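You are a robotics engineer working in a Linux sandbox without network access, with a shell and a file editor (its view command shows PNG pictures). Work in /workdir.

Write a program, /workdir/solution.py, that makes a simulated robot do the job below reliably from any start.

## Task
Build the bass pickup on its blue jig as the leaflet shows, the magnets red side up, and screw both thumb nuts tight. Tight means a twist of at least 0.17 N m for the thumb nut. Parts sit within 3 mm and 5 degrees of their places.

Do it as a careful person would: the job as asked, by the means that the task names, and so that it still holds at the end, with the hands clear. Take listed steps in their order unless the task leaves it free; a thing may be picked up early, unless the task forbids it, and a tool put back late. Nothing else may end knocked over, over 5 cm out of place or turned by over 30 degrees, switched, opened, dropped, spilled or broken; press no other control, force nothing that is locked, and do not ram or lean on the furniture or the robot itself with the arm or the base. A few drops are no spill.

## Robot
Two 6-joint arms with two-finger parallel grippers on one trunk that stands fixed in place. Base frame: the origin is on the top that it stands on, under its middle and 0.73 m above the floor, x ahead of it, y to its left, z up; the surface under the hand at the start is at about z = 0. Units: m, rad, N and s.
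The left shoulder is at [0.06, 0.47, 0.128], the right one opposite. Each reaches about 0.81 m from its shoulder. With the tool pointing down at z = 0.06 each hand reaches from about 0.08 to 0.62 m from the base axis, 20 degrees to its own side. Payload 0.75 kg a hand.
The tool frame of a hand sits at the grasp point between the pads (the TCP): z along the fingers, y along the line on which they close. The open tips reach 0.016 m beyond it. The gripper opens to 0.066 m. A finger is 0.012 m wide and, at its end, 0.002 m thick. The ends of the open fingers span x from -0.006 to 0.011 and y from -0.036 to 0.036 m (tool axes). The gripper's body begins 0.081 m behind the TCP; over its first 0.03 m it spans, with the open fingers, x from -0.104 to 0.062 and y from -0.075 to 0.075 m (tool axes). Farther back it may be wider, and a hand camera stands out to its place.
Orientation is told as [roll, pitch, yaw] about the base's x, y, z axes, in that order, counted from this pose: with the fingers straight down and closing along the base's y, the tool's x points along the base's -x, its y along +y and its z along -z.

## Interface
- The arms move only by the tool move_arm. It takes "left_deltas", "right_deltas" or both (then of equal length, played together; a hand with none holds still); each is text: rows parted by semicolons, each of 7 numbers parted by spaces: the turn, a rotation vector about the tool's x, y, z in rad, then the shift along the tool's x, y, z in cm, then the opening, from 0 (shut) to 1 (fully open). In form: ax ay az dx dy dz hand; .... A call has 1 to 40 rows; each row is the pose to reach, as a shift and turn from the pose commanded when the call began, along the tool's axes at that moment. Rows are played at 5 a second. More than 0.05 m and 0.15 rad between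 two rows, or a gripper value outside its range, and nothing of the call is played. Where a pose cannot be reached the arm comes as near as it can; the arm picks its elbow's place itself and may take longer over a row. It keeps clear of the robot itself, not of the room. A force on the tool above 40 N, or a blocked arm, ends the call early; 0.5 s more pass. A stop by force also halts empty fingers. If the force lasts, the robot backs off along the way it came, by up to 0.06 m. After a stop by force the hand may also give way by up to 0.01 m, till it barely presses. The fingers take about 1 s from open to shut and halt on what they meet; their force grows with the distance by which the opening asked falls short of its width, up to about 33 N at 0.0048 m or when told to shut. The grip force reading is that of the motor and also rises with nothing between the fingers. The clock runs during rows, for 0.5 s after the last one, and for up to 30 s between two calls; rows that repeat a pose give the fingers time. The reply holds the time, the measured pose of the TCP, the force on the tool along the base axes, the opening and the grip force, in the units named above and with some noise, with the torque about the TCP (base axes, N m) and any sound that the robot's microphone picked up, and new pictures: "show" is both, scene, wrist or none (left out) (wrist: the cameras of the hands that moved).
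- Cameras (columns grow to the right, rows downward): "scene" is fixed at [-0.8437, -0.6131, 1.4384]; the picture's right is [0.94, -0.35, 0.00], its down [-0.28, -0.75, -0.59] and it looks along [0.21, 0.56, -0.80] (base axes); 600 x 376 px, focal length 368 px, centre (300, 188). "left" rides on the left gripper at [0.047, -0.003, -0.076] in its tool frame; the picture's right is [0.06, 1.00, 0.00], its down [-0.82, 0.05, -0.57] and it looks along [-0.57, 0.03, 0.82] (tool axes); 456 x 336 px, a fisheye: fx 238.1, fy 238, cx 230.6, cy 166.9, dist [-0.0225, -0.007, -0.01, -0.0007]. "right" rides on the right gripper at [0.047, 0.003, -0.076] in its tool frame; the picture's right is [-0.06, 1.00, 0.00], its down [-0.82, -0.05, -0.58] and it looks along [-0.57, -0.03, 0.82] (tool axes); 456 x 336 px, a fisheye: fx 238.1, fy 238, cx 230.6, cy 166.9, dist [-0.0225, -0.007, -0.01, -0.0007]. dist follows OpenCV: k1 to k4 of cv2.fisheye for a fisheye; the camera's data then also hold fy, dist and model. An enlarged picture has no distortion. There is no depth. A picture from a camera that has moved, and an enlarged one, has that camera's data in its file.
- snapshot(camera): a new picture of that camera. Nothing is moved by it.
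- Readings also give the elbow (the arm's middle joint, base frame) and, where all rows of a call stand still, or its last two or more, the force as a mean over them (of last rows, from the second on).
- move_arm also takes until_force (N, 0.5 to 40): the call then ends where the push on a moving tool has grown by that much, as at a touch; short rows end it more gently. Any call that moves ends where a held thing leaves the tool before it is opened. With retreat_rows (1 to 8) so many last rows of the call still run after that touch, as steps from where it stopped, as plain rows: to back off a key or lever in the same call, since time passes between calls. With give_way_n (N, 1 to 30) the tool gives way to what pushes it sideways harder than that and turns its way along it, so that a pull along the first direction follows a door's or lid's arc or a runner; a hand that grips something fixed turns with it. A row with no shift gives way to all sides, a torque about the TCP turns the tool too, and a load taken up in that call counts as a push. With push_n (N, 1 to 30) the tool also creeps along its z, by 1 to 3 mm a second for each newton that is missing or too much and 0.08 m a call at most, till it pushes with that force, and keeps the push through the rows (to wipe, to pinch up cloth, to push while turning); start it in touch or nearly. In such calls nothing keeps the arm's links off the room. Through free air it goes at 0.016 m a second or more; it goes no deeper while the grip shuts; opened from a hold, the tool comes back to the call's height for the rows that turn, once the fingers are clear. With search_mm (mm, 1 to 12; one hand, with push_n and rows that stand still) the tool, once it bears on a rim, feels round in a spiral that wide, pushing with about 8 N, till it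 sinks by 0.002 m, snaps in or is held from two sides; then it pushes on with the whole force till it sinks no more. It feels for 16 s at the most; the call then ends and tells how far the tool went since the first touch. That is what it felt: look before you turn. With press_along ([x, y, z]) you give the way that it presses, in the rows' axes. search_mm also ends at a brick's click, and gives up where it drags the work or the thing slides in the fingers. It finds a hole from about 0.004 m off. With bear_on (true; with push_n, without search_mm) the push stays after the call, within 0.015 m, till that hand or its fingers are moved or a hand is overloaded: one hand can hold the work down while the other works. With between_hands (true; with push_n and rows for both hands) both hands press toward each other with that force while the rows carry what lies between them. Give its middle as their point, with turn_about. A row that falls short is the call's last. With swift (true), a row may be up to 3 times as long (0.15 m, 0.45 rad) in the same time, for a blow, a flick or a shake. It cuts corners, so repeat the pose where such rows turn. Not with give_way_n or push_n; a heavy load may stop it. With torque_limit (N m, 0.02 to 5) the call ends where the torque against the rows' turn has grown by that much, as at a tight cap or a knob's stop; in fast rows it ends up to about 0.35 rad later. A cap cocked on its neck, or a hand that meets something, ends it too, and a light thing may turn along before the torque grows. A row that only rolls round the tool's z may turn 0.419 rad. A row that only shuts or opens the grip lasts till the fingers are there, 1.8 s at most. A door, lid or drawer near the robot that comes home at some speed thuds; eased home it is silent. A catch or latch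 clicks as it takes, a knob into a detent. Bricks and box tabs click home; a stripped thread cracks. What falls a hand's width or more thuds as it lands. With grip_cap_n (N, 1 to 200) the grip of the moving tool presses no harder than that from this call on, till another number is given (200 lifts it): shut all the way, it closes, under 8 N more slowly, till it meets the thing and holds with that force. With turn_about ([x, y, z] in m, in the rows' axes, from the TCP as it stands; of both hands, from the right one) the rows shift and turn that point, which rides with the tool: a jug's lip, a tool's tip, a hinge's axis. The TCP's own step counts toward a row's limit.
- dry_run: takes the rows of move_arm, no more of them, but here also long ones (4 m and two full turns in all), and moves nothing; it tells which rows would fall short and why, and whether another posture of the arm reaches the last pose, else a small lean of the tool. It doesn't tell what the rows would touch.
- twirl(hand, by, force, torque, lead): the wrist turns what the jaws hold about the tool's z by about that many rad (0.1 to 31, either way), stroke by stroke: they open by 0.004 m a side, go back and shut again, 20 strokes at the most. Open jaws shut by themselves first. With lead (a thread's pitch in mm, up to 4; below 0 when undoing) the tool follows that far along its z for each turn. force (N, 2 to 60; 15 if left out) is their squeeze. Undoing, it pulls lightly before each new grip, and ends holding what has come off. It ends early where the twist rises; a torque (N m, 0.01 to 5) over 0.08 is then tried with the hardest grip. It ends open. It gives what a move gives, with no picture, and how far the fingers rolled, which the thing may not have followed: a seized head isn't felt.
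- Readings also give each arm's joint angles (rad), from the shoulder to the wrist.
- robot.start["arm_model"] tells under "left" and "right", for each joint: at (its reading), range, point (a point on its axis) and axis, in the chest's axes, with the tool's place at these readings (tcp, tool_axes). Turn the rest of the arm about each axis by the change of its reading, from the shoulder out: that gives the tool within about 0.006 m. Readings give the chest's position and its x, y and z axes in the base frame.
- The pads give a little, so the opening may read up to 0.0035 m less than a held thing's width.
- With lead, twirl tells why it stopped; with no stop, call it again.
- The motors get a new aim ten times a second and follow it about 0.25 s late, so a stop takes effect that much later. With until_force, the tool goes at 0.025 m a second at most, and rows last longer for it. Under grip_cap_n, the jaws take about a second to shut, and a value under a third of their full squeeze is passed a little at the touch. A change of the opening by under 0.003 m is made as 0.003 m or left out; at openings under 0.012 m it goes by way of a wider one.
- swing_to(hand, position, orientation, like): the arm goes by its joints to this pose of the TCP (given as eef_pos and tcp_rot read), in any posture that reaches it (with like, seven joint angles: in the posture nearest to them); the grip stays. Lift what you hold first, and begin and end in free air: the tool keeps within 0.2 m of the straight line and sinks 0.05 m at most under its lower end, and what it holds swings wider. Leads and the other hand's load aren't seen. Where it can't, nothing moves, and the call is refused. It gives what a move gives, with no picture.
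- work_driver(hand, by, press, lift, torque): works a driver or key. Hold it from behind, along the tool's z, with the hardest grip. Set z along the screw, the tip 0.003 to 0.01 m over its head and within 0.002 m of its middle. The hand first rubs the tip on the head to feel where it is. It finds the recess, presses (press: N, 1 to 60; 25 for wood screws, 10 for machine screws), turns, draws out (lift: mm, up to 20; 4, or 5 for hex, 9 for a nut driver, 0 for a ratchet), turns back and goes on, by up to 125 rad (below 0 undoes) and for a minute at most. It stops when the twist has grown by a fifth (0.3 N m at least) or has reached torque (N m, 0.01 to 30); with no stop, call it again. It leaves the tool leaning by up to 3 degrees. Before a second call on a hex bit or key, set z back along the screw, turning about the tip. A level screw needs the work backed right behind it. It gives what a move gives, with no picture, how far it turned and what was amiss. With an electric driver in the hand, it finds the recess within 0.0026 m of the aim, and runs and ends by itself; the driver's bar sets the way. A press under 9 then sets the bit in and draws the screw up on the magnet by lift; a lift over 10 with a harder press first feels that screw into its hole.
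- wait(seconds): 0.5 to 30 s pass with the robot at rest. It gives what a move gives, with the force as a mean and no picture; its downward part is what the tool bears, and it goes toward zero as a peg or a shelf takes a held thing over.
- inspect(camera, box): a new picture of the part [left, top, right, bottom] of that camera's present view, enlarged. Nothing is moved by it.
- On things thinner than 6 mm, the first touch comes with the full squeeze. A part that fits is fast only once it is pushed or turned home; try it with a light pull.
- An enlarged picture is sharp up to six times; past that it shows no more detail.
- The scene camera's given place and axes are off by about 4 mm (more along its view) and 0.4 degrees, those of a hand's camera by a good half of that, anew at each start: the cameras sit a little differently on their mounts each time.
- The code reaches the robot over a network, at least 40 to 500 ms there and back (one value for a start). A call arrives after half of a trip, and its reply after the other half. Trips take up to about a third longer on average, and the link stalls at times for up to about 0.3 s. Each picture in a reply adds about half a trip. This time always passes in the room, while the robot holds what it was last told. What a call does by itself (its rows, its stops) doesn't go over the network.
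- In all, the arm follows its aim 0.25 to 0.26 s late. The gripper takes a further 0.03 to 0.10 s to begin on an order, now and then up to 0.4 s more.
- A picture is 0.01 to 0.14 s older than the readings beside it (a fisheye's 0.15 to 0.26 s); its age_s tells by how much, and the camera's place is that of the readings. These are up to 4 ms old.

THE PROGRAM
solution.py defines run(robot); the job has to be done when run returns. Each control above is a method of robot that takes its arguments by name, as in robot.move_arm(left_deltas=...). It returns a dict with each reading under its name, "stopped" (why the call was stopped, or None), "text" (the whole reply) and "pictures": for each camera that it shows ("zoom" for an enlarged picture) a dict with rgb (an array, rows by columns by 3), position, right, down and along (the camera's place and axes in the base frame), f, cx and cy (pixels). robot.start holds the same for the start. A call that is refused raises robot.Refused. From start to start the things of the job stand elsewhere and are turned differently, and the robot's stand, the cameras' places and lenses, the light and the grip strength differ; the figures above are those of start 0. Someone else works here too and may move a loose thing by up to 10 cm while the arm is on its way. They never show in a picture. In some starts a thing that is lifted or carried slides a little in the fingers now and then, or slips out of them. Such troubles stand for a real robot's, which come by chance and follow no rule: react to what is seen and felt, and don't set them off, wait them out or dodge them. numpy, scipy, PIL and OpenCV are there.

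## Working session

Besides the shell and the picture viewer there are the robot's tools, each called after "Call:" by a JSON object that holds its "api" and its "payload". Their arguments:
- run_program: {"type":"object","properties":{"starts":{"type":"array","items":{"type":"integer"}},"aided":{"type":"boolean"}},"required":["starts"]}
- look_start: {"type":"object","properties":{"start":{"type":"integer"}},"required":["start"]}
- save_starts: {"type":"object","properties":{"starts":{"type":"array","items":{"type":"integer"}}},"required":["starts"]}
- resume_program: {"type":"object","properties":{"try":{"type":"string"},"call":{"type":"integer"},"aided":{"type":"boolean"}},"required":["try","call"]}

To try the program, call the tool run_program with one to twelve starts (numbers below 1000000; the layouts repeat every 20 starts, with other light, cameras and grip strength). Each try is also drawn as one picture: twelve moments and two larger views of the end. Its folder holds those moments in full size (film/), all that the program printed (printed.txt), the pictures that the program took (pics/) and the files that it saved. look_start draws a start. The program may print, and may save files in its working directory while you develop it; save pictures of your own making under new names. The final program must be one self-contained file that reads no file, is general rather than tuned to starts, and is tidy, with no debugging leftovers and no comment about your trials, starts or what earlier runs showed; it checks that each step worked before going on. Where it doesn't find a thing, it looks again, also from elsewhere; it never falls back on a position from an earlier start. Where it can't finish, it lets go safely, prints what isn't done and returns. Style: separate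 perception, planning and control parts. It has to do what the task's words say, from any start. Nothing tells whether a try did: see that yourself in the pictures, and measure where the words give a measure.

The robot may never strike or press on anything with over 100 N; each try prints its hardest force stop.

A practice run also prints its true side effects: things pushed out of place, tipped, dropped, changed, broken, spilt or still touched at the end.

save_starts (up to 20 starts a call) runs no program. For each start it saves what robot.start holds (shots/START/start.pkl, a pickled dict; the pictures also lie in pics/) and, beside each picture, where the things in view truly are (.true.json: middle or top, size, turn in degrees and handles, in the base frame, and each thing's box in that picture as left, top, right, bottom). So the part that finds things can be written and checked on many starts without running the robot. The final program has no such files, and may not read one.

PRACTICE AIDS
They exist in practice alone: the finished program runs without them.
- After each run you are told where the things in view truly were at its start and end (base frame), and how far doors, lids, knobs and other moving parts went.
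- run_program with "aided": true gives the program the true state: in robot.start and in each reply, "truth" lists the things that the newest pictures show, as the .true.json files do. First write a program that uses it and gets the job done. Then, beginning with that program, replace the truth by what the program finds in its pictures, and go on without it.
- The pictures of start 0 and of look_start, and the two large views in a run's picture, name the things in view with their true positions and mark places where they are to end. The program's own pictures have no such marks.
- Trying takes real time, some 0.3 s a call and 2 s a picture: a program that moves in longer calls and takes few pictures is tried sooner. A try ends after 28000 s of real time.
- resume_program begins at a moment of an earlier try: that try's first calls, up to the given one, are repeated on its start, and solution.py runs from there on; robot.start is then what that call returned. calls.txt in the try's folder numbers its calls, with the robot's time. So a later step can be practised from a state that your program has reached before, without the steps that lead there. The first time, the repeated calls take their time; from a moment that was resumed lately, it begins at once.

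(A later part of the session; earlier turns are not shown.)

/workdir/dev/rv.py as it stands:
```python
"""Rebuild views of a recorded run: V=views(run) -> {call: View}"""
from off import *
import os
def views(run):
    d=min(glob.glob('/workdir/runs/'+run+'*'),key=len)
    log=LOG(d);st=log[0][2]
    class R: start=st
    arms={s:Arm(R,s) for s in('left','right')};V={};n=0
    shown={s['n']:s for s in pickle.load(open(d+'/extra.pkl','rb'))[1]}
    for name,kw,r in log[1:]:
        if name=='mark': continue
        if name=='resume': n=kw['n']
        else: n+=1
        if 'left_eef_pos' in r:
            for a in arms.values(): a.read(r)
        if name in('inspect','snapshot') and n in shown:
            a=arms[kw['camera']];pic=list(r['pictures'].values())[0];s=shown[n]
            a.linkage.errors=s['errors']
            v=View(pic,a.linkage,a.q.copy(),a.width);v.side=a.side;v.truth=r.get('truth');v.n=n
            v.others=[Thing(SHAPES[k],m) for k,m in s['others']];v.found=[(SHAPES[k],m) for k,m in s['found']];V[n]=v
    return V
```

Call:
{"api": "run_program", "payload": {"starts": [41,46,42,45,54,55,59,44,48,49,50,57], "aided": true}}

```text
start 41: the program ran to its end; ended at 2002 s after 898 calls; force stops 0; side effects: none; picture: runs/025_start41/film.png
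truly, at the start (base frame, m): baseplate middle [0.23, 0.24, 0.021], turned -90.0 degrees; spacer frame middle [0.315, 0.24, 0.024], turned -90.0 degrees; bar magnet middle [0.388, 0.275, 0.023], turned -90.0 degrees; bar magnet middle [0.388, 0.205, 0.023], turned -90.0 degrees; wound coil middle [0.172, -0.109, 0.017], turned 161.0 degrees; wound coil middle [0.274, -0.17, 0.025], turned -90.0 degrees; pole piece middle [0.384, 0.105, 0.025], turned -54.0 degrees; pole piece middle [0.16, -0.163, 0.013], turned -49.0 degrees; pole piece middle [0.275, -0.247, 0.025], turned 171.0 degrees; pole piece middle [0.157, -0.238, 0.005], turned 88.0 degrees; pole piece middle [0.398, -0.28, 0.025], turned -69.0 degrees; pole piece middle [0.422, 0.108, 0.025], turned 178.0 degrees; pole piece middle [0.467, -0.307, 0.025], turned 66.0 degrees; pole piece middle [0.305, -0.165, 0.025], turned -85.0 degrees; pickup cover middle [0.443, -0.017, 0.02], turned 75.0 degrees; thumb nut middle [0.136, -0.02, 0.013], turned -67.0 degrees
truly, at the end (base frame, m): baseplate middle [0.32, 0.035, 0.041], turned -90.0 degrees; spacer frame middle [0.32, 0.034, 0.047], turned 90.0 degrees; bar magnet middle [0.32, 0.015, 0.046], turned 90.0 degrees; bar magnet middle [0.32, 0.054, 0.046], turned -90.0 degrees; wound coil middle [0.332, 0.034, 0.056], turned 90.0 degrees; wound coil middle [0.308, 0.035, 0.056], turned 90.0 degrees; pole piece middle [0.308, 0.044, 0.055], turned 101.0 degrees; pole piece middle [0.332, 0.063, 0.055], turned 169.0 degrees; pole piece middle [0.308, 0.064, 0.055], turned 79.0 degrees; pole piece middle [0.157, -0.238, 0.005], turned 88.0 degrees; pole piece middle [0.332, 0.025, 0.055], turned 124.0 degrees; pole piece middle [0.308, 0.025, 0.055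], turned -69.0 degrees; pole piece middle [0.332, 0.006, 0.055], turned 23.0 degrees; pole piece middle [0.332, 0.044, 0.055], turned 101.0 degrees; pickup cover middle [0.443, -0.017, 0.02], turned 75.0 degrees; thumb nut middle [0.136, -0.02, 0.013], turned -67.0 degrees
Not finished: the pole piece did not go in

start 46: the program ran to its end; ended at 1102 s after 556 calls; force stops 15, the hardest at 63 N; side effects: none; picture: runs/025_start46/film.png
truly, at the start (base frame, m): baseplate middle [0.23, 0.24, 0.021], turned -90.0 degrees; spacer frame middle [0.315, 0.24, 0.024], turned -90.0 degrees; bar magnet middle [0.388, 0.275, 0.023], turned -90.0 degrees; bar magnet middle [0.388, 0.205, 0.023], turned -90.0 degrees; wound coil middle [0.181, -0.132, 0.018], turned -171.0 degrees; wound coil middle [0.266, -0.126, 0.024], turned -94.0 degrees; pole piece middle [0.454, -0.118, 0.025], turned 144.0 degrees; pole piece middle [0.442, -0.149, 0.025], turned -78.0 degrees; pole piece middle [0.269, -0.291, 0.025], turned 133.0 degrees; pole piece middle [0.348, -0.296, 0.025], turned -165.0 degrees; pole piece middle [0.484, -0.177, 0.025], turned -75.0 degrees; pole piece middle [0.435, -0.272, 0.025], turned 134.0 degrees; pole piece middle [0.474, -0.273, 0.025], turned 135.0 degrees; pole piece middle [0.307, -0.086, 0.025], turned -51.0 degrees; pickup cover middle [0.435, 0.015, 0.02], turned 102.0 degrees; thumb nut middle [0.156, 0.104, 0.01], turned 94.0 degrees
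truly, at the end (base frame, m): baseplate middle [0.32, 0.035, 0.041], turned -90.0 degrees; spacer frame middle [0.32, 0.035, 0.047], turned 90.0 degrees; bar magnet middle [0.32, 0.016, 0.046], turned 90.0 degrees; bar magnet middle [0.32, 0.055, 0.046], turned -90.0 degrees; wound coil middle [0.332, 0.035, 0.056], turned 90.0 degrees; wound coil middle [0.241, -0.151, 0.021], turned -91.0 degrees; pole piece middle [0.269, -0.291, 0.025], turned 133.0 degrees; pole piece middle [0.348, -0.296, 0.025], turned -165.0 degrees; pole piece middle [0.435, -0.272, 0.025], turned 134.0 degrees; pole piece middle [0.474, -0.273, 0.025], turned 135.0 degrees; pole piece middle [0.307, -0.086, 0.025], turned -51.0 degrees; pickup cover middle [0.435, 0.015, 0.02], turned 102.0 degrees; thumb nut middle [0.156, 0.104, 0.01], turned 94.0 degrees; thumb nut middle [0.241, 0.029, 0.025], turned 6.0 degrees; teal t-shirt middle [0.29, -0.456, 0.035], its own corners (two of the hem, then the upper outer ends) [[0.285, -0.537, 0.002], [0.267, -0.461, 0.001], [0.388, -0.44, 0.001], [0.217, -0.517, 0.003]], the middle of its top edge [0.343, -0.364, 0.002], 17% lying open; yellow plug middle [0.284, -0.646, 0.006], turned -15.0 degrees
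Not finished: the wound coil did not go in

start 42: the program ran to its end; ended at 2086 s after 944 calls; force stops 0; side effects: pickup nut1 is still touched; picture: runs/025_start42/film.png
truly, at the start (base frame, m): baseplate middle [0.23, 0.24, 0.021], turned -90.0 degrees; spacer frame middle [0.315, 0.24, 0.024], turned -90.0 degrees; bar magnet middle [0.388, 0.275, 0.023], turned -90.0 degrees; bar magnet middle [0.388, 0.205, 0.023], turned -90.0 degrees; wound coil middle [0.154, -0.126, 0.011], turned 98.0 degrees; wound coil middle [0.274, -0.17, 0.025], turned -90.0 degrees; pole piece middle [0.43, -0.237, 0.025], turned 38.0 degrees; pole piece middle [0.395, 0.006, 0.025], turned 110.0 degrees; pole piece middle [0.244, -0.21, 0.025], turned -23.0 degrees; pole piece middle [0.337, -0.29, 0.025], turned -120.0 degrees; pole piece middle [0.475, -0.249, 0.025], turned -26.0 degrees; pole piece middle [0.418, -0.036, 0.025], turned -97.0 degrees; pickup cover middle [0.375, 0.357, 0.02], turned -176.0 degrees; thumb nut middle [0.228, -0.027, 0.025], turned -38.0 degrees; thumb nut middle [0.2, 0.115, 0.025], turned 119.0 degrees; pickup jig middle [0.32, 0.035, 0.04], turned -90.0 degrees
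truly, at the end (base frame, m): baseplate middle [0.32, 0.035, 0.041], turned -90.0 degrees; spacer frame middle [0.32, 0.035, 0.046], turned 90.0 degrees; bar magnet middle [0.32, 0.016, 0.046], turned 90.0 degrees; bar magnet middle [0.32, 0.055, 0.046], turned -90.0 degrees; wound coil middle [0.332, 0.035, 0.056], turned -90.0 degrees; wound coil middle [0.309, 0.035, 0.056], turned 90.0 degrees; pole piece middle [0.332, 0.025, 0.055], turned 23.0 degrees; pole piece middle [0.332, 0.044, 0.055], turned 101.0 degrees; pole piece middle [0.332, 0.063, 0.055], turned 34.0 degrees; pole piece middle [0.309, 0.063, 0.055], turned 11.0 degrees; pole piece middle [0.332, 0.006, 0.055], turned -56.0 degrees; pole piece middle [0.308, 0.006, 0.055], turned 34.0 degrees; pole piece middle [0.309, 0.044, 0.055], turned -49.0 degrees; pole piece middle [0.309, 0.025, 0.055], turned 11.0 degrees; pickup cover middle [0.321, 0.034, 0.059], turned 90.0 degrees; thumb nut middle [0.32, 0.095, 0.066], turned -152.0 degrees
           ~~~~^^^^^
  File "solution.py", line 2387, in _dog
    if _time.time() - _T0 > LIMIT: _bark()
                                   ~~~~~^^
  File "solution.py", line 2382, in _bark
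    def _bark(*a): raise Halt('WATCHDOG')
                   ^^^^^^^^^^^^^^^^^^^^^^
<run_path>.Halt: WATCHDOG

start 45: the program ran to its end; ended at 1737 s after 814 calls; force stops 0; side effects: none; picture: runs/025_start45/film.png
truly, at the start (base frame, m): baseplate middle [0.23, 0.24, 0.021], turned -90.0 degrees; spacer frame middle [0.315, 0.24, 0.024], turned -90.0 degrees; bar magnet middle [0.388, 0.275, 0.023], turned -90.0 degrees; bar magnet middle [0.388, 0.205, 0.023], turned -90.0 degrees; wound coil middle [0.267, -0.168, 0.025], turned -132.0 degrees; wound coil middle [0.467, -0.222, 0.021], turned 95.0 degrees; pole piece middle [0.265, 0.146, 0.025], turned -55.0 degrees; pole piece middle [0.43, -0.244, 0.025], turned 30.0 degrees; pole piece middle [0.314, -0.233, 0.025], turned -13.0 degrees; pole piece middle [0.179, -0.205, 0.025], turned -115.0 degrees; pole piece middle [0.439, -0.117, 0.025], turned -172.0 degrees; pole piece middle [0.354, -0.335, 0.025], turned -169.0 degrees; pole piece middle [0.194, -0.179, 0.025], turned 78.0 degrees; pole piece middle [0.162, -0.099, 0.013], turned 172.0 degrees; pickup cover middle [0.447, 0.081, 0.02], turned -104.0 degrees; thumb nut middle [0.196, 0.029, 0.025], turned -156.0 degrees
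truly, at the end (base frame, m): baseplate middle [0.32, 0.035, 0.041], turned -90.0 degrees; spacer frame middle [0.32, 0.035, 0.047], turned 90.0 degrees; bar magnet middle [0.32, 0.054, 0.046], turned -90.0 degrees; bar magnet middle [0.32, 0.016, 0.046], turned 90.0 degrees; wound coil middle [0.332, 0.036, 0.056], turned -90.0 degrees; wound coil middle [0.309, 0.036, 0.056], turned -90.0 degrees; pole piece middle [0.332, 0.045, 0.055], turned -102.0 degrees; pole piece middle [0.309, 0.026, 0.055], turned -55.0 degrees; pole piece middle [0.309, 0.045, 0.055], turned 145.0 degrees; pole piece middle [0.332, 0.064, 0.055], turned -170.0 degrees; pole piece middle [0.333, 0.007, 0.055], turned 23.0 degrees; pole piece middle [0.332, 0.026, 0.055], turned -34.0 degrees; pole piece middle [0.309, 0.064, 0.055], turned -11.0 degrees; pole piece middle [0.182, -0.053, 0.017], turned 74.0 degrees; pickup cover middle [0.447, 0.081, 0.02], turned -104.0 degrees; thumb nut middle [0.196, 0.029, 0.025], turned -156.0 degrees
Not finished: the pole piece did not go in

start 54: the program ran to its end; ended at 2130 s after 922 calls; force stops 0; side effects: pickup nut1 is still touched; picture: runs/025_start54/film.png
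truly, at the start (base frame, m): baseplate middle [0.23, 0.29, 0.021], turned -90.0 degrees; spacer frame middle [0.315, 0.29, 0.024], turned -90.0 degrees; bar magnet middle [0.388, 0.325, 0.023], turned -90.0 degrees; bar magnet middle [0.388, 0.255, 0.023], turned -90.0 degrees; wound coil middle [0.442, -0.054, 0.021], turned 78.0 degrees; wound coil middle [0.446, -0.239, 0.021], turned -91.0 degrees; pole piece middle [0.384, 0.023, 0.025], turned 17.0 degrees; pole piece middle [0.421, -0.174, 0.025], turned -26.0 degrees; pole piece middle [0.219, -0.206, 0.025], turned -40.0 degrees; pole piece middle [0.176, -0.152, 0.025], turned -18.0 degrees; pole piece middle [0.257, -0.041, 0.025], turned 29.0 degrees; pole piece middle [0.418, -0.14, 0.025], turned -84.0 degrees; pole piece middle [0.305, -0.023, 0.025], turned -48.0 degrees; pole piece middle [0.306, -0.109, 0.025], turned -43.0 degrees; pickup cover middle [0.436, 0.153, 0.02], turned -85.0 degrees; thumb nut middle [0.138, 0.177, 0.013], turned -63.0 degrees
truly, at the end (base frame, m): baseplate middle [0.321, 0.085, 0.041], turned 90.0 degrees; spacer frame middle [0.32, 0.085, 0.047], turned 90.0 degrees; bar magnet middle [0.32, 0.105, 0.046], turned -90.0 degrees; bar magnet middle [0.321, 0.066, 0.046], turned 90.0 degrees; wound coil middle [0.332, 0.085, 0.056], turned 90.0 degrees; wound coil middle [0.309, 0.085, 0.056], turned 90.0 degrees; pole piece middle [0.308, 0.075, 0.055], turned -34.0 degrees; pole piece middle [0.309, 0.056, 0.055], turned 81.0 degrees; pole piece middle [0.308, 0.113, 0.055], turned 102.0 degrees; pole piece middle [0.332, 0.095, 0.055], turned 169.0 degrees; pole piece middle [0.332, 0.057, 0.055], turned -129.0 degrees; pole piece middle [0.308, 0.094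, 0.055], turned -11.0 degrees; pole piece middle [0.332, 0.076, 0.055], turned 34.0 degrees; pickup cover middle [0.32, 0.085, 0.059], turned 90.0 degrees; thumb nut middle [0.226, 0.112, 0.024], turned -137.0 degrees; thumb nut middle [0.32, 0.145, 0.072], turned -127.0 degrees
           ~~~~^^^^^
  File "solution.py", line 2387, in _dog
    if _time.time() - _T0 > LIMIT: _bark()
                                   ~~~~~^^
  File "solution.py", line 2382, in _bark
    def _bark(*a): raise Halt('WATCHDOG')
                   ^^^^^^^^^^^^^^^^^^^^^^
<run_path>.Halt: WATCHDOG

start 55: the program ran to its end; ended at 1618 s after 881 calls; force stops 0; side effects: none; picture: runs/025_start55/film.png
truly, at the start (base frame, m): baseplate middle [0.23, 0.24, 0.021], turned -90.0 degrees; spacer frame middle [0.315, 0.24, 0.024], turned -90.0 degrees; bar magnet middle [0.388, 0.275, 0.023], turned -90.0 degrees; bar magnet middle [0.388, 0.205, 0.023], turned -90.0 degrees; wound coil middle [0.262, -0.094, 0.021], turned -177.0 degrees; wound coil middle [0.274, -0.17, 0.025], turned -90.0 degrees; pole piece middle [0.221, -0.17, 0.025], turned 178.0 degrees; pole piece middle [0.18, -0.165, 0.025], turned -33.0 degrees; pole piece middle [0.294, -0.256, 0.025], turned -89.0 degrees; pole piece middle [0.213, -0.224, 0.025], turned 129.0 degrees; pole piece middle [0.382, 0.156, 0.025], turned -140.0 degrees; pole piece middle [0.377, -0.076, 0.025], turned 11.0 degrees; pole piece middle [0.472, -0.153, 0.025], turned -121.0 degrees; pole piece middle [0.183, -0.193, 0.025], turned -172.0 degrees; pickup cover middle [0.449, 0.137, 0.02], turned 76.0 degrees; thumb nut middle [0.133, 0.048, 0.013], turned -59.0 degrees
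truly, at the end (base frame, m): baseplate middle [0.32, 0.035, 0.041], turned -90.0 degrees; spacer frame middle [0.32, 0.036, 0.046], turned 90.0 degrees; bar magnet middle [0.32, 0.055, 0.046], turned -90.0 degrees; bar magnet middle [0.32, 0.016, 0.046], turned 90.0 degrees; wound coil middle [0.332, 0.035, 0.056], turned 90.0 degrees; wound coil middle [0.308, 0.035, 0.056], turned 90.0 degrees; pole piece middle [0.308, 0.045, 0.055], turned 10.0 degrees; pole piece middle [0.331, 0.064, 0.055], turned 169.0 degrees; pole piece middle [0.331, 0.026, 0.055], turned 100.0 degrees; pole piece middle [0.331, 0.045, 0.055], turned 34.0 degrees; pole piece middle [0.331, 0.007, 0.055], turned -79.0 degrees; pole piece middle [0.308, 0.026, 0.055], turned -169.0 degrees; pole piece middle [0.308, 0.064, 0.055], turned -169.0 degrees; pickup cover middle [0.32, 0.034, 0.059], turned 90.0 degrees; thumb nut middle [0.32, -0.025, 0.066], turned 87.0 degrees; thumb nut middle [0.32, 0.095, 0.066], turned 51.0 degrees

start 59: the program ran to its end; ended at 782 s after 269 calls; force stops 0; side effects: none; picture: runs/025_start59/film.png
truly, at the start (base frame, m): baseplate middle [0.23, 0.24, 0.021], turned -90.0 degrees; spacer frame middle [0.315, 0.24, 0.024], turned -90.0 degrees; bar magnet middle [0.388, 0.275, 0.023], turned -90.0 degrees; bar magnet middle [0.388, 0.205, 0.023], turned -90.0 degrees; wound coil middle [0.395, -0.1, 0.026], turned 158.0 degrees; wound coil middle [0.465, -0.282, 0.021], turned 61.0 degrees; pole piece middle [0.428, -0.215, 0.025], turned -28.0 degrees; pole piece middle [0.21, -0.266, 0.025], turned 129.0 degrees; pole piece middle [0.276, -0.292, 0.025], turned 126.0 degrees; pole piece middle [0.358, -0.274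, 0.025], turned -147.0 degrees; pole piece middle [0.453, 0.156, 0.025], turned 93.0 degrees; pole piece middle [0.456, -0.145, 0.025], turned -15.0 degrees; pole piece middle [0.222, -0.139, 0.025], turned 147.0 degrees; pickup cover middle [0.428, 0.035, 0.02], turned -90.0 degrees; thumb nut middle [0.145, 0.138, 0.013], turned -119.0 degrees; thumb nut middle [0.204, 0.005, 0.025], turned -123.0 degrees
truly, at the end (base frame, m): baseplate middle [0.254, 0.197, 0.021], turned -88.0 degrees; spacer frame middle [0.315, 0.24, 0.024], turned -90.0 degrees; bar magnet middle [0.388, 0.275, 0.023], turned -90.0 degrees; bar magnet middle [0.388, 0.205, 0.023], turned -90.0 degrees; wound coil middle [0.395, -0.1, 0.026], turned 158.0 degrees; wound coil middle [0.465, -0.282, 0.021], turned 61.0 degrees; pole piece middle [0.428, -0.215, 0.025], turned -28.0 degrees; pole piece middle [0.21, -0.266, 0.025], turned 129.0 degrees; pole piece middle [0.276, -0.292, 0.025], turned 126.0 degrees; pole piece middle [0.358, -0.274, 0.025], turned -147.0 degrees; pole piece middle [0.453, 0.156, 0.025], turned 93.0 degrees; pole piece middle [0.456, -0.145, 0.025], turned -15.0 degrees; pole piece middle [0.222, -0.139, 0.025], turned 147.0 degrees; pickup cover middle [0.428, 0.035, 0.02], turned -90.0 degrees; thumb nut middle [0.145, 0.138, 0.013], turned -119.0 degrees; thumb nut middle [0.204, 0.005, 0.025], turned -123.0 degrees
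Not finished: the baseplate did not go in

start 44: the program ran to its end; ended at 895 s after 428 calls; force stops 0; side effects: none; picture: runs/025_start44/film.png
truly, at the start (base frame, m): baseplate middle [0.23, 0.24, 0.021], turned -90.0 degrees; spacer frame middle [0.315, 0.24, 0.024], turned -90.0 degrees; bar magnet middle [0.388, 0.275, 0.023], turned -90.0 degrees; bar magnet middle [0.388, 0.205, 0.023], turned -90.0 degrees; wound coil middle [0.169, -0.118, 0.017], turned -31.0 degrees; wound coil middle [0.304, -0.091, 0.022], turned 25.0 degrees; pole piece middle [0.183, -0.178, 0.025], turned 173.0 degrees; pole piece middle [0.48, -0.079, 0.025], turned -21.0 degrees; pole piece middle [0.207, -0.27, 0.025], turned 167.0 degrees; pole piece middle [0.262, -0.253, 0.025], turned 4.0 degrees; pole piece middle [0.446, 0.224, 0.025], turned 148.0 degrees; pole piece middle [0.476, -0.276, 0.025], turned -10.0 degrees; pole piece middle [0.43, -0.076, 0.025], turned 50.0 degrees; pole piece middle [0.235, -0.152, 0.025], turned -21.0 degrees; pickup cover middle [0.428, 0.035, 0.02], turned -90.0 degrees; thumb nut middle [0.245, -0.008, 0.025], turned -168.0 degrees
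truly, at the end (base frame, m): baseplate middle [0.32, 0.035, 0.041], turned 90.0 degrees; spacer frame middle [0.32, 0.035, 0.047], turned 90.0 degrees; bar magnet middle [0.32, 0.055, 0.046], turned -89.0 degrees; bar magnet middle [0.417, 0.194, 0.016], turned -38.0 degrees; wound coil middle [0.169, -0.118, 0.017], turned -31.0 degrees; wound coil middle [0.304, -0.091, 0.022], turned 25.0 degrees; pole piece middle [0.183, -0.178, 0.025], turned 173.0 degrees; pole piece middle [0.207, -0.27, 0.025], turned 167.0 degrees; pole piece middle [0.262, -0.253, 0.025], turned 4.0 degrees; pole piece middle [0.446, 0.224, 0.025], turned 148.0 degrees; pole piece middle [0.476, -0.276, 0.025], turned -10.0 degrees; pole piece middle [0.235, -0.152, 0.025], turned -21.0 degrees; pickup cover middle [0.428, 0.035, 0.02], turned -90.0 degrees; thumb nut middle [0.245, -0.008, 0.025], turned -168.0 degrees; thumb nut middle [0.143, 0.002, 0.013], turned -21.0 degrees; teal t-shirt middle [0.29, -0.456, 0.035], its own corners (two of the hem, then the upper outer ends) [[0.285, -0.537, 0.002], [0.267, -0.461, 0.001], [0.388, -0.44, 0.001], [0.217, -0.517, 0.003]], the middle of its top edge [0.343, -0.364, 0.002], 17% lying open
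Not finished: the bar magnet did not go in

start 48: the program ran to its end; ended at 785 s after 318 calls; force stops 0; side effects: none; picture: runs/025_start48/film.png
truly, at the start (base frame, m): baseplate middle [0.23, 0.24, 0.021], turned -90.0 degrees; spacer frame middle [0.315, 0.24, 0.024], turned -90.0 degrees; bar magnet middle [0.388, 0.275, 0.023], turned -90.0 degrees; bar magnet middle [0.388, 0.205, 0.023], turned -90.0 degrees; wound coil middle [0.178, -0.117, 0.018], turned -65.0 degrees; wound coil middle [0.431, -0.178, 0.021], turned -81.0 degrees; pole piece middle [0.377, -0.315, 0.025], turned -148.0 degrees; pole piece middle [0.437, -0.252, 0.025], turned -139.0 degrees; pole piece middle [0.263, -0.216, 0.025], turned 77.0 degrees; pole piece middle [0.319, -0.205, 0.025], turned -32.0 degrees; pole piece middle [0.279, -0.102, 0.025], turned -125.0 degrees; pole piece middle [0.416, 0.144, 0.025], turned 62.0 degrees; pole piece middle [0.463, -0.303, 0.025], turned 90.0 degrees; pole piece middle [0.43, -0.28, 0.025], turned -178.0 degrees; pickup cover middle [0.433, -0.039, 0.02], turned -94.0 degrees; thumb nut middle [0.238, 0.113, 0.025], turned 88.0 degrees
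truly, at the end (base frame, m): baseplate middle [0.247, 0.142, 0.022], turned -87.0 degrees; spacer frame middle [0.315, 0.24, 0.024], turned -90.0 degrees; bar magnet middle [0.388, 0.275, 0.023], turned -90.0 degrees; bar magnet middle [0.388, 0.205, 0.023], turned -90.0 degrees; wound coil middle [0.178, -0.117, 0.018], turned -65.0 degrees; wound coil middle [0.431, -0.178, 0.021], turned -81.0 degrees; pole piece middle [0.377, -0.315, 0.025], turned -148.0 degrees; pole piece middle [0.437, -0.252, 0.025], turned -139.0 degrees; pole piece middle [0.263, -0.216, 0.025], turned 77.0 degrees; pole piece middle [0.319, -0.205, 0.025], turned -32.0 degrees; pole piece middle [0.279, -0.102, 0.025], turned -125.0 degrees; pole piece middle [0.416, 0.144, 0.025], turned 62.0 degrees; pole piece middle [0.463, -0.303, 0.025], turned 90.0 degrees; pole piece middle [0.43, -0.28, 0.025], turned -178.0 degrees; pickup cover middle [0.433, -0.039, 0.02], turned -94.0 degrees; thumb nut middle [0.219, 0.111, 0.022], turned 92.0 degrees
Not finished: the baseplate did not go in

start 49: the program ran to its end; ended at 806 s after 308 calls; force stops 0; side effects: none; picture: runs/025_start49/film.png
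truly, at the start (base frame, m): baseplate middle [0.23, 0.24, 0.021], turned -90.0 degrees; spacer frame middle [0.315, 0.24, 0.024], turned -90.0 degrees; bar magnet middle [0.388, 0.275, 0.023], turned -90.0 degrees; bar magnet middle [0.388, 0.205, 0.023], turned -90.0 degrees; wound coil middle [0.184, -0.155, 0.02], turned -4.0 degrees; wound coil middle [0.274, -0.17, 0.025], turned -90.0 degrees; pole piece middle [0.441, -0.141, 0.025], turned -51.0 degrees; pole piece middle [0.405, -0.305, 0.025], turned 158.0 degrees; pole piece middle [0.233, -0.196, 0.025], turned -158.0 degrees; pole piece middle [0.33, -0.289, 0.025], turned -115.0 degrees; pole piece middle [0.302, -0.08, 0.025], turned -13.0 degrees; pole piece middle [0.482, 0.144, 0.025], turned 139.0 degrees; pole piece middle [0.49, -0.159, 0.025], turned -179.0 degrees; pole piece middle [0.444, 0.091, 0.025], turned -169.0 degrees; pickup cover middle [0.446, -0.014, 0.02], turned -77.0 degrees; thumb nut middle [0.248, -0.037, 0.025], turned -4.0 degrees
truly, at the end (base frame, m): baseplate middle [0.32, 0.035, 0.041], turned 90.0 degrees; spacer frame middle [0.332, 0.123, 0.043], turned -90.0 degrees; bar magnet middle [0.388, 0.275, 0.023], turned -90.0 degrees; bar magnet middle [0.388, 0.205, 0.023], turned -90.0 degrees; wound coil middle [0.184, -0.155, 0.02], turned -4.0 degrees; wound coil middle [0.274, -0.17, 0.025], turned -90.0 degrees; pole piece middle [0.405, -0.305, 0.025], turned 158.0 degrees; pole piece middle [0.233, -0.196, 0.025], turned -158.0 degrees; pole piece middle [0.33, -0.289, 0.025], turned -115.0 degrees; pole piece middle [0.302, -0.08, 0.025], turned -13.0 degrees; pole piece middle [0.482, 0.144, 0.025], turned 139.0 degrees; pole piece middle [0.444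, 0.091, 0.025], turned -169.0 degrees; pickup cover middle [0.446, -0.014, 0.02], turned -77.0 degrees; thumb nut middle [0.248, -0.037, 0.025], turned -4.0 degrees; thumb nut middle [0.175, 0.033, 0.025], turned -114.0 degrees; teal t-shirt middle [0.29, -0.456, 0.035], its own corners (two of the hem, then the upper outer ends) [[0.285, -0.537, 0.002], [0.267, -0.461, 0.001], [0.388, -0.44, 0.001], [0.217, -0.517, 0.003]], the middle of its top edge [0.343, -0.364, 0.002], 17% lying open
Not finished: the spacer frame did not go in

start 50: the program ran to its end; ended at 832 s after 393 calls; force stops 0; side effects: none; picture: runs/025_start50/film.png
truly, at the start (base frame, m): baseplate middle [0.23, 0.24, 0.021], turned -90.0 degrees; spacer frame middle [0.315, 0.24, 0.024], turned -90.0 degrees; bar magnet middle [0.388, 0.275, 0.023], turned -90.0 degrees; bar magnet middle [0.388, 0.205, 0.023], turned -90.0 degrees; wound coil middle [0.441, -0.294, 0.021], turned -6.0 degrees; wound coil middle [0.436, -0.081, 0.021], turned -113.0 degrees; pole piece middle [0.49, 0.173, 0.025], turned -97.0 degrees; pole piece middle [0.199, -0.228, 0.025], turned -145.0 degrees; pole piece middle [0.331, -0.303, 0.025], turned -74.0 degrees; pole piece middle [0.373, -0.327, 0.025], turned -124.0 degrees; pole piece middle [0.466, 0.141, 0.025], turned -144.0 degrees; pole piece middle [0.221, -0.12, 0.025], turned -73.0 degrees; pole piece middle [0.286, -0.087, 0.025], turned -92.0 degrees; pickup cover middle [0.412, 0.096, 0.02], turned 90.0 degrees; thumb nut middle [0.242, 0.092, 0.025], turned 169.0 degrees; thumb nut middle [0.243, -0.03, 0.025], turned 31.0 degrees
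truly, at the end (base frame, m): baseplate middle [0.32, 0.035, 0.041], turned 90.0 degrees; spacer frame middle [0.32, 0.035, 0.047], turned 90.0 degrees; bar magnet middle [0.32, 0.015, 0.046], turned 90.0 degrees; bar magnet middle [0.32, 0.054, 0.046], turned 90.0 degrees; wound coil middle [0.309, 0.034, 0.056], turned 90.0 degrees; wound coil middle [0.332, 0.035, 0.056], turned 90.0 degrees; pole piece middle [0.49, 0.173, 0.025], turned -97.0 degrees; pole piece middle [0.199, -0.228, 0.025], turned -145.0 degrees; pole piece middle [0.331, -0.303, 0.025], turned -74.0 degrees; pole piece middle [0.373, -0.327, 0.025], turned -124.0 degrees; pole piece middle [0.466, 0.141, 0.025], turned -144.0 degrees; pole piece middle [0.221, -0.12, 0.025], turned -73.0 degrees; pole piece middle [0.286, -0.087, 0.025], turned -92.0 degrees; pickup cover middle [0.412, 0.096, 0.02], turned 90.0 degrees; thumb nut middle [0.242, 0.092, 0.025], turned 169.0 degrees; thumb nut middle [0.243, -0.03, 0.025], turned 31.0 degrees
Not finished: LAST

start 57: the program ran to its end; ended at 874 s after 425 calls; force stops 0; side effects: none; picture: runs/025_start57/film.png
truly, at the start (base frame, m): baseplate middle [0.23, 0.24, 0.021], turned -90.0 degrees; spacer frame middle [0.315, 0.24, 0.024], turned -90.0 degrees; bar magnet middle [0.388, 0.275, 0.023], turned -90.0 degrees; bar magnet middle [0.388, 0.205, 0.023], turned -90.0 degrees; wound coil middle [0.253, -0.179, 0.021], turned -90.0 degrees; wound coil middle [0.458, -0.315, 0.021], turned -7.0 degrees; pole piece middle [0.294, -0.171, 0.025], turned -65.0 degrees; pole piece middle [0.432, -0.096, 0.025], turned -101.0 degrees; pole piece middle [0.249, -0.247, 0.025], turned -150.0 degrees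; pole piece middle [0.202, -0.237, 0.025], turned -15.0 degrees; pole piece middle [0.447, -0.172, 0.025], turned -37.0 degrees; pole piece middle [0.428, -0.251, 0.025], turned -38.0 degrees; pole piece middle [0.434, -0.058, 0.025], turned -63.0 degrees; pole piece middle [0.267, -0.073, 0.025], turned 53.0 degrees; pickup cover middle [0.463, 0.082, 0.02], turned 85.0 degrees; thumb nut middle [0.122, 0.09, 0.013], turned 170.0 degrees
truly, at the end (base frame, m): baseplate middle [0.32, 0.035, 0.041], turned 90.0 degrees; spacer frame middle [0.32, 0.034, 0.047], turned 90.0 degrees; bar magnet middle [0.32, 0.015, 0.046], turned -90.0 degrees; bar magnet middle [0.32, 0.054, 0.046], turned -90.0 degrees; wound coil middle [0.331, 0.034, 0.056], turned -90.0 degrees; wound coil middle [0.308, 0.034, 0.056], turned -90.0 degrees; pole piece middle [0.294, -0.171, 0.025], turned -65.0 degrees; pole piece middle [0.249, -0.247, 0.025], turned -150.0 degrees; pole piece middle [0.202, -0.237, 0.025], turned -15.0 degrees; pole piece middle [0.428, -0.251, 0.025], turned -38.0 degrees; pole piece middle [0.267, -0.073, 0.025], turned 53.0 degrees; pickup cover middle [0.463, 0.082, 0.02], turned 85.0 degrees; thumb nut middle [0.122, 0.09, 0.013], turned 170.0 degrees; thumb nut middle [0.147, -0.044, 0.013], turned -29.0 degrees; teal t-shirt middle [0.29, -0.456, 0.035], its own corners (two of the hem, then the upper outer ends) [[0.285, -0.537, 0.002], [0.267, -0.461, 0.001], [0.388, -0.44, 0.001], [0.217, -0.517, 0.003]], the middle of its top edge [0.343, -0.364, 0.002], 17% lying open; yellow plug middle [0.284, -0.645, 0.006], turned -15.0 degrees
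Not finished: LAST
```

```bash
cd /workdir; cd dev; python3 sm.py 025_start46 100 | cut -c1-900
```

```text
 h.91 k.96 h.91 k.95 s1 in26.1/2.2 in25.9/2.2 FELT(-3.0 4.4 -24.0) in1.9/2.2 h.91(0.8 1.3 6.4 -79.6) k.78 {sits 1.78 [0.4 4.9] 2.18} k.86 =0.94(-0.6 0.1 -0.3)
113 254s frame#1 L c0.03 L0/0: see0.97(0.4 0.5 0.2) s1 s0 G49.1 h.89 k.97(-2.3 -0.1 -0.8) h.92 k.96 s1 in21.7/0.4 in10.6/0.4 in0.2/0.4 h.97 k.88 {sits 0.80 [-0.4 0.2] 0.29} k.90 =0.97(0.9 0.6 -0.3)
134 288s magnet#2 L c0.31 L0/0: see0.96(0.1 -0.2 0.2) s1 s0 G7.0 h.87 k.76 h.88 k.70 s1 in5.5/5.2 h.83 k.71 {sits 0.29 [5.0 5.4] 0.90} k.74 =0.88(0.3 0.3 0.3)
152 314s magnet#3 L c0.31 L0/0: see0.93(-0.2 -0.1 0.5) s0 s5 G7.0 h.80 k.78 h.80 k.73 s2 in5.3/4.3 h.85 k.70 {sits 0.64 [5.1 5.2] 0.17} k.89 =0.84(-0.3 0.1 0.3) k.89 =0.75(-0.3 -0.0 -0.2)
176 352s coil#4 R c0.22 L9/9: see0.93(1.0 -0.5 -3.7) s0 s1 G21.0 h.89 k.86 h.89 k.85 s1 in3.8/0.7 FELT(-1.0 1.4 -2.4) in1.4/0.7 h.91 k.80 {sits 8.68 [0.0 3.7] 2.79} h.90 k.82 s4 in0.2/1.2 h.88 k.87 {sits 0.36 [0.6 -0.1] -0.50} k.89 =0.86(-0.5 0.2 -0.3)
208 421s coil#5 R c1.49 L0/0: see0.91(-0.7 -0.4 1.6) s1 s3 G21.0 h.88 k.98 h.91 k.92 s3 h.90 k.00 in8.4/3.1 h.92 k.89 s2 h.92 k.94 in1.0/3.2 h.89 k.98 s4 h.93 k.00 in4.5/3.1 h.88 k.91 s3 h.90 k.91 in3.6/3.1 h.91 k.92 s5 h.92 k.99 in3.9/3.0 h.93 k.99 s5 h.91 k.82 in5.7/3.1 h.91 k.93 s7!(1.2 1.3 -1.4) h.92 s0 {set down [261.9 -128.5 33.1] [264.8 -127.8 29.9]}
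299 563s coil#5 R c1.65 L0/0: see0.67(-1.0 4.3 4.5) {stock pole piece 4 ((0.84 306 -90 25) (0.50 309 -94 17))} {stock wound coil 4 ((0.84 258 -129 24) (0.84 258 -129 24) (0.84 258 -129 24) (0.34 254 -167 25))}
311 588s coil#5 R SPOT c4.41 L4/4: see0.21(-9.5 6.1 -7.8) {stock pole piece 4 ((0.84 307 -88 25))} {stock wound coil 4 ((0.80 239 -153 23) (0.80 239 -153 23) (0.80 239 -153 23) (0.34 239 -114 24))}
323 625s coil#5 R SPOT c2.38 L24/9: see0.90(0.3 1.0 -0.5) s4!(-1.2 -0.7 -1.7) STOP<row 4 (right hand): the force on the tool passed its limit at 46 > STOP<row 3 (right hand): the force on the tool passed its limit at 45 >
335 657s coil#5 R SPOT c2.34 L24/9: see0.88(-0.1 -0.3 -0.8) STOP<row 4 (right hand): the force on the tool passed its limit at 42 > STOP<row 3 (right hand): the force on the tool passed its limit at 44 >
345 671s coil#5 R SPOT c1.95 L23/9: see0.88(0.2 0.4 -0.7) STOP<row 3 (right hand): the force on the tool passed its limit at 48 > STOP<row 3 (right hand): the force on the tool passed its limit at 48 > {stock wound coil 20 ((0.37 351 40 80))} {stock wound coil 4 ((0.39 353 66 77))}
409 797s coil#5 R SPOT c2.61 L23/9: see0.90(-0.2 0.2 -0.9) STOP<row 4 (right hand): the force on the tool passed its limit at 43 > STOP<row 5 (right hand): the force on the tool passed its limit at 40 > STOP<row 2 (right hand): the force on the tool passed its limit at 63 > {stock wound coil 20 ((0.35 351 -3 60))} {stock wound coil 4 ()}
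477 945s coil#5 R SPOT c2.77 L23/9: see0.89(-0.1 -0.4 -0.7) s2 STOP<row 5 (right hand): the force on the tool passed its limit at 45 > STOP<row 3 (right hand): the force on the tool passed its limit at 47 > {stock wound coil 20 ()}
532 1039s coil#5 R SPOT c2.44 L24/9: see0.90(-0.1 0.2 -0.8) STOP<row 3 (right hand): the force on the tool passed its limit at 42 > STOP<row 3 (right hand): the force on the tool passed its limit at 43 >
544 1082s coil#5 R SPOT c2.69 L23/9: see0.87(-0.3 -0.3 -0.9) STOP<row 3 (right hand): the force on the tool passed its limit at 47 > STOP<row 3 (right hand): the force on the tool passed its limit at 43 > {FAILURE the wound coil did not go in} {real 2131 s, cpu 216 s, 290 MB}
```

```bash
cd /workdir/dev; python3 sm.py 025_start41 440 | cut -c1-700
```

```text
 {stock pole piece 4 ((0.70 332 9 54))}
441 886s piece#8 R c0.38 L9/9: see0.77(-0.3 -1.1 -0.8) s0 s2 G8.0 h.88 k.83 h.86 k.78 s7!(-0.2 -0.9 -2.2) in15.5/7.1 in5.8/7.1 k.91 =0.92(-0.1 -0.1 0.8)
468 935s piece#9 L c0.14 L0/0: see0.80(0.4 0.4 -2.4) s0 s1 G8.2 h.93 k.85(1.5 0.4 -2.6) h.92 k.83 s3 in16.6/5.7 in5.2/5.7 k.83 =0.95(-0.1 -0.2 -0.1)
491 990s piece#10 R c0.34 L9/9: see0.84(-1.3 -1.6 0.4) s1 s1 G8.2 h.90 k.81 h.91 k.80 s1 in21.6/6.6 in21.5/6.6 FELT(-1.2 -4.0 -16.2) in5.1/6.6 k.78 =0.89(-0.0 -0.0 0.0)
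513 1047s piece#11 L c0.13 L0/0: see0.84(0.3 -0.4 -2.9) s2 s5!(1.8 -1.5 2.1)
526 1082s piece#11 L c0.14 L0/0: see0.79(0.9 0.1 -3.3) s0 s5!(-1.0 -0.3 0.3) G7.8 h.93 k.74(1.5 -2.5 -0.9) h.88 k.61 s1 in17.6/5.6 in4.9/5.6 k.80 =0.92(0.1 0.3 0.1)
549 1135s piece#12 R c0.18 L0/0: see0.69(-0.5 -0.2 0.7) s1 s1 G8.0 h.92 k.80 h.88 k.80 s1 in21.5/8.6 in11.1/8.6 in6.7/8.6 k.79 =0.89(0.1 -0.3 0.7)
570 1182s piece#13 R c0.13 L0/0: see0.21(0.2 0.5 -0.3) {NO PLAN (([332.0 8.9 54.0] 0.01))} {stock pickup cover 4 ((0.86 442 -17 20) (0.57 447 1 20))} {stock pole piece 4 ((0.49 331 91 64) (0.37 328 74 63) (0.34 316 36 64) (0.33 340 -21 55))} {stock pole piece 4 ((0.42 330 92 58) (0.36 340 93 57))} {stock pole piece 4 ((0.41 328 83 61))} {stock pole piece 4 ()} {stock pole piece 4 ((0.38 342 -21 55))} {stock pole piece 4 ((0.57 332 -30 48) (0.52 315 -30 48) (0.35 407 -70 17) (0.20 353 -12 48))} {stock pole piece 4 ((0.38 310 -10 51))} {stock pole piece 4 ()} {stock pole piece 4 ()} {stock pole piece 20 ((0.25 315 191 25) (0.19 333 191 25) (0.18 247 201 25) (0.18 221 201 25))} {stock pole piec
```

```bash
cd /workdir; awk -F'[][ ]' '$2>=208 && $2<=345' runs/025_start46/dev.txt | grep -v "held\|stack\|stock" | cut -c1-170; cat dev/tr.py
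```

```text
[208 421s]   seated wound coil 0.86 144 [-0.5 0.2 -0.3 -0.3 -1.2 4.3] 4
[208 421s] === STATE 5 real 1037
[208 421s] MOVE wound coil 5 [264.8 -127.8 22.9] (right seat cost 1.49 lean 0.00 0.00 open 36.00 drop 3.15 [308.6 28.3 77.9])
[210 424s]   sight wound coil 0.91 151 [-0.7 -0.4 1.6 9.1 -63.8 -1.8]
[212 428s]    settle 1 True [-0.3 -0.8 0.7 -7.2 4.7 2.8]
[216 434s]    settle 3 True [0.1 0.0 -0.2 3.8 -4.2 -1.6]
[217 435s]   gripped 21.00 22.30 [-0.1 -1.0 -0.2 0.7 5.1 -4.0]
[226 451s]    settle 3 True [-0.1 0.7 0.7 6.1 5.6 -0.2]
[230 458s]   in 8.41 3.09 4.16
[234 463s]    settle 2 True [-0.3 0.1 -1.0 -3.9 -7.2 -0.4]
[238 469s]   in 1.00 3.16 1.27
[245 479s]    settle 4 True [0.1 0.1 1.7 4.0 13.2 0.3]
[249 485s]   in 4.54 3.07 1.79
[254 492s]    settle 3 True [-0.3 -0.5 -1.1 -8.1 -4.1 -0.8]
[256 494s]   in 3.57 3.12 1.36
[263 504s]    settle 5 True [0.6 -0.0 -0.4 5.5 8.5 -1.5]
[267 510s]   in 3.87 3.02 1.50
[274 520s]    settle 5 True [-0.1 -0.7 -0.3 1.7 6.2 -1.9]
[278 526s]   in 5.69 3.14 3.30
[287 539s]    settle 7 False [1.2 1.3 -1.4 15.5 8.3 -0.7]
[292 550s]    settle 0 True [1.3 -0.1 -0.2 -1.0 0.9 -2.4]
[296 559s]   set down [261.9 -128.5 33.1] [264.8 -127.8 29.9]
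[299 563s] === STATE 5 real 1313
[299 563s] MOVE wound coil 5 [261.9 -128.6 22.9] (right seat cost 1.65 lean 0.00 0.00 open 36.00 drop 3.15 [308.6 28.3 77.9])
[302 571s]   sight wound coil 0.67 155 [-1.0 4.3 4.5 0.1 2.2 39.2]
[311 588s] === STATE 5 real 1365
[311 588s] MOVE wound coil 5 [257.6 -129.0 24.3] (right SPOT cost 4.41 lean 4.48 4.48 open 40.00 drop 0.00 [213.4 -16.0 37.2])
[313 603s]   sight wound coil 0.21 224 [-9.5 6.1 -7.8 -303.2 -5.6 12.1]
[323 625s] === STATE 5 real 1422
[323 625s] MOVE wound coil 5 [238.6 -152.5 22.8] (right SPOT cost 2.38 lean 23.68 9.00 open 36.00 drop 0.00 [189.1 42.5 36.3])
[326 643s]   sight wound coil 0.90 151 [0.3 1.0 -0.5 2.1 -1.7 2.2]
[331 651s]    settle 4 False [-1.2 -0.7 -1.7 0.9 -4.9 0.6]
[332 652s]    STOP row 4 (right hand): the force on the tool passed its limit at 46 N (the readings are from after the stop) ()
[334 655s]    STOP row 3 (right hand): the force on the tool passed its limit at 45 N (the readings are from after the stop) ()
[335 657s] === STATE 5 real 1457
[335 657s] MOVE wound coil 5 [237.9 -152.2 22.9] (right SPOT cost 2.34 lean 23.58 9.00 open 36.00 drop 0.00 [190.3 24.9 36.3])
[337 659s]   sight wound coil 0.88 151 [-0.1 -0.3 -0.8 -8.5 1.2 0.1]
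[342 667s]    STOP row 4 (right hand): the force on the tool passed its limit at 42 N (the readings are from after the stop) ()
[344 670s]    STOP row 3 (right hand): the force on the tool passed its limit at 44 N (the readings are from after the stop) ()
[345 671s] === STATE 5 real 1476
[345 671s] MOVE wound coil 5 [237.8 -152.1 22.9] (right SPOT cost 1.95 lean 23.16 9.00 open 36.00 drop 0.00 [189.7 44.7 36.3])
"""tr.py RUN lo hi: joint/tool trace"""
from rv import *
d=min(glob.glob('/workdir/runs/'+sys.argv[1]+'*'),key=len);log=LOG(d);st=log[0][2]
class R: start=st
arms={s:Arm(R,s) for s in('left','right')};n=0
rs=[tuple(map(int,a.split('-'))) for a in sys.argv[2:]]
for name,kw,r in log[1:]:
    if name=='mark': continue
    n=kw['n'] if name=='resume' else n+1
    if 'left_eef_pos' not in r: continue
    side=kw.get('hand') or ('left' if 'left_deltas' in kw else 'right');a=arms[side];q0,t0=a.q,a.linkage.forward(a.q)[0]
    for b in arms.values(): b.read(r)
    if any(lo<=n<=hi for lo,hi in rs):
        t=a.linkage.forward(a.q)[0];last=np.array(kw.get(side+'_deltas','0 0 0 0 0 0 0').split(';')[-1].split(),float)
        print(n,name[:5],side[0],{k:v for k,v in kw.items() if k in('push_n','search_mm','by')},'cmd',t0[:3,:3]@last[3:6]*10,'moved',(t[:3,3]-t0[:3,3])*1e3,'dq',((a.q-q0)*1e3).round(),'w %.1f'%(a.width*1e3),'F',r[side+'_ft_force'],(r['stopped'] or '')[28:50])
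```

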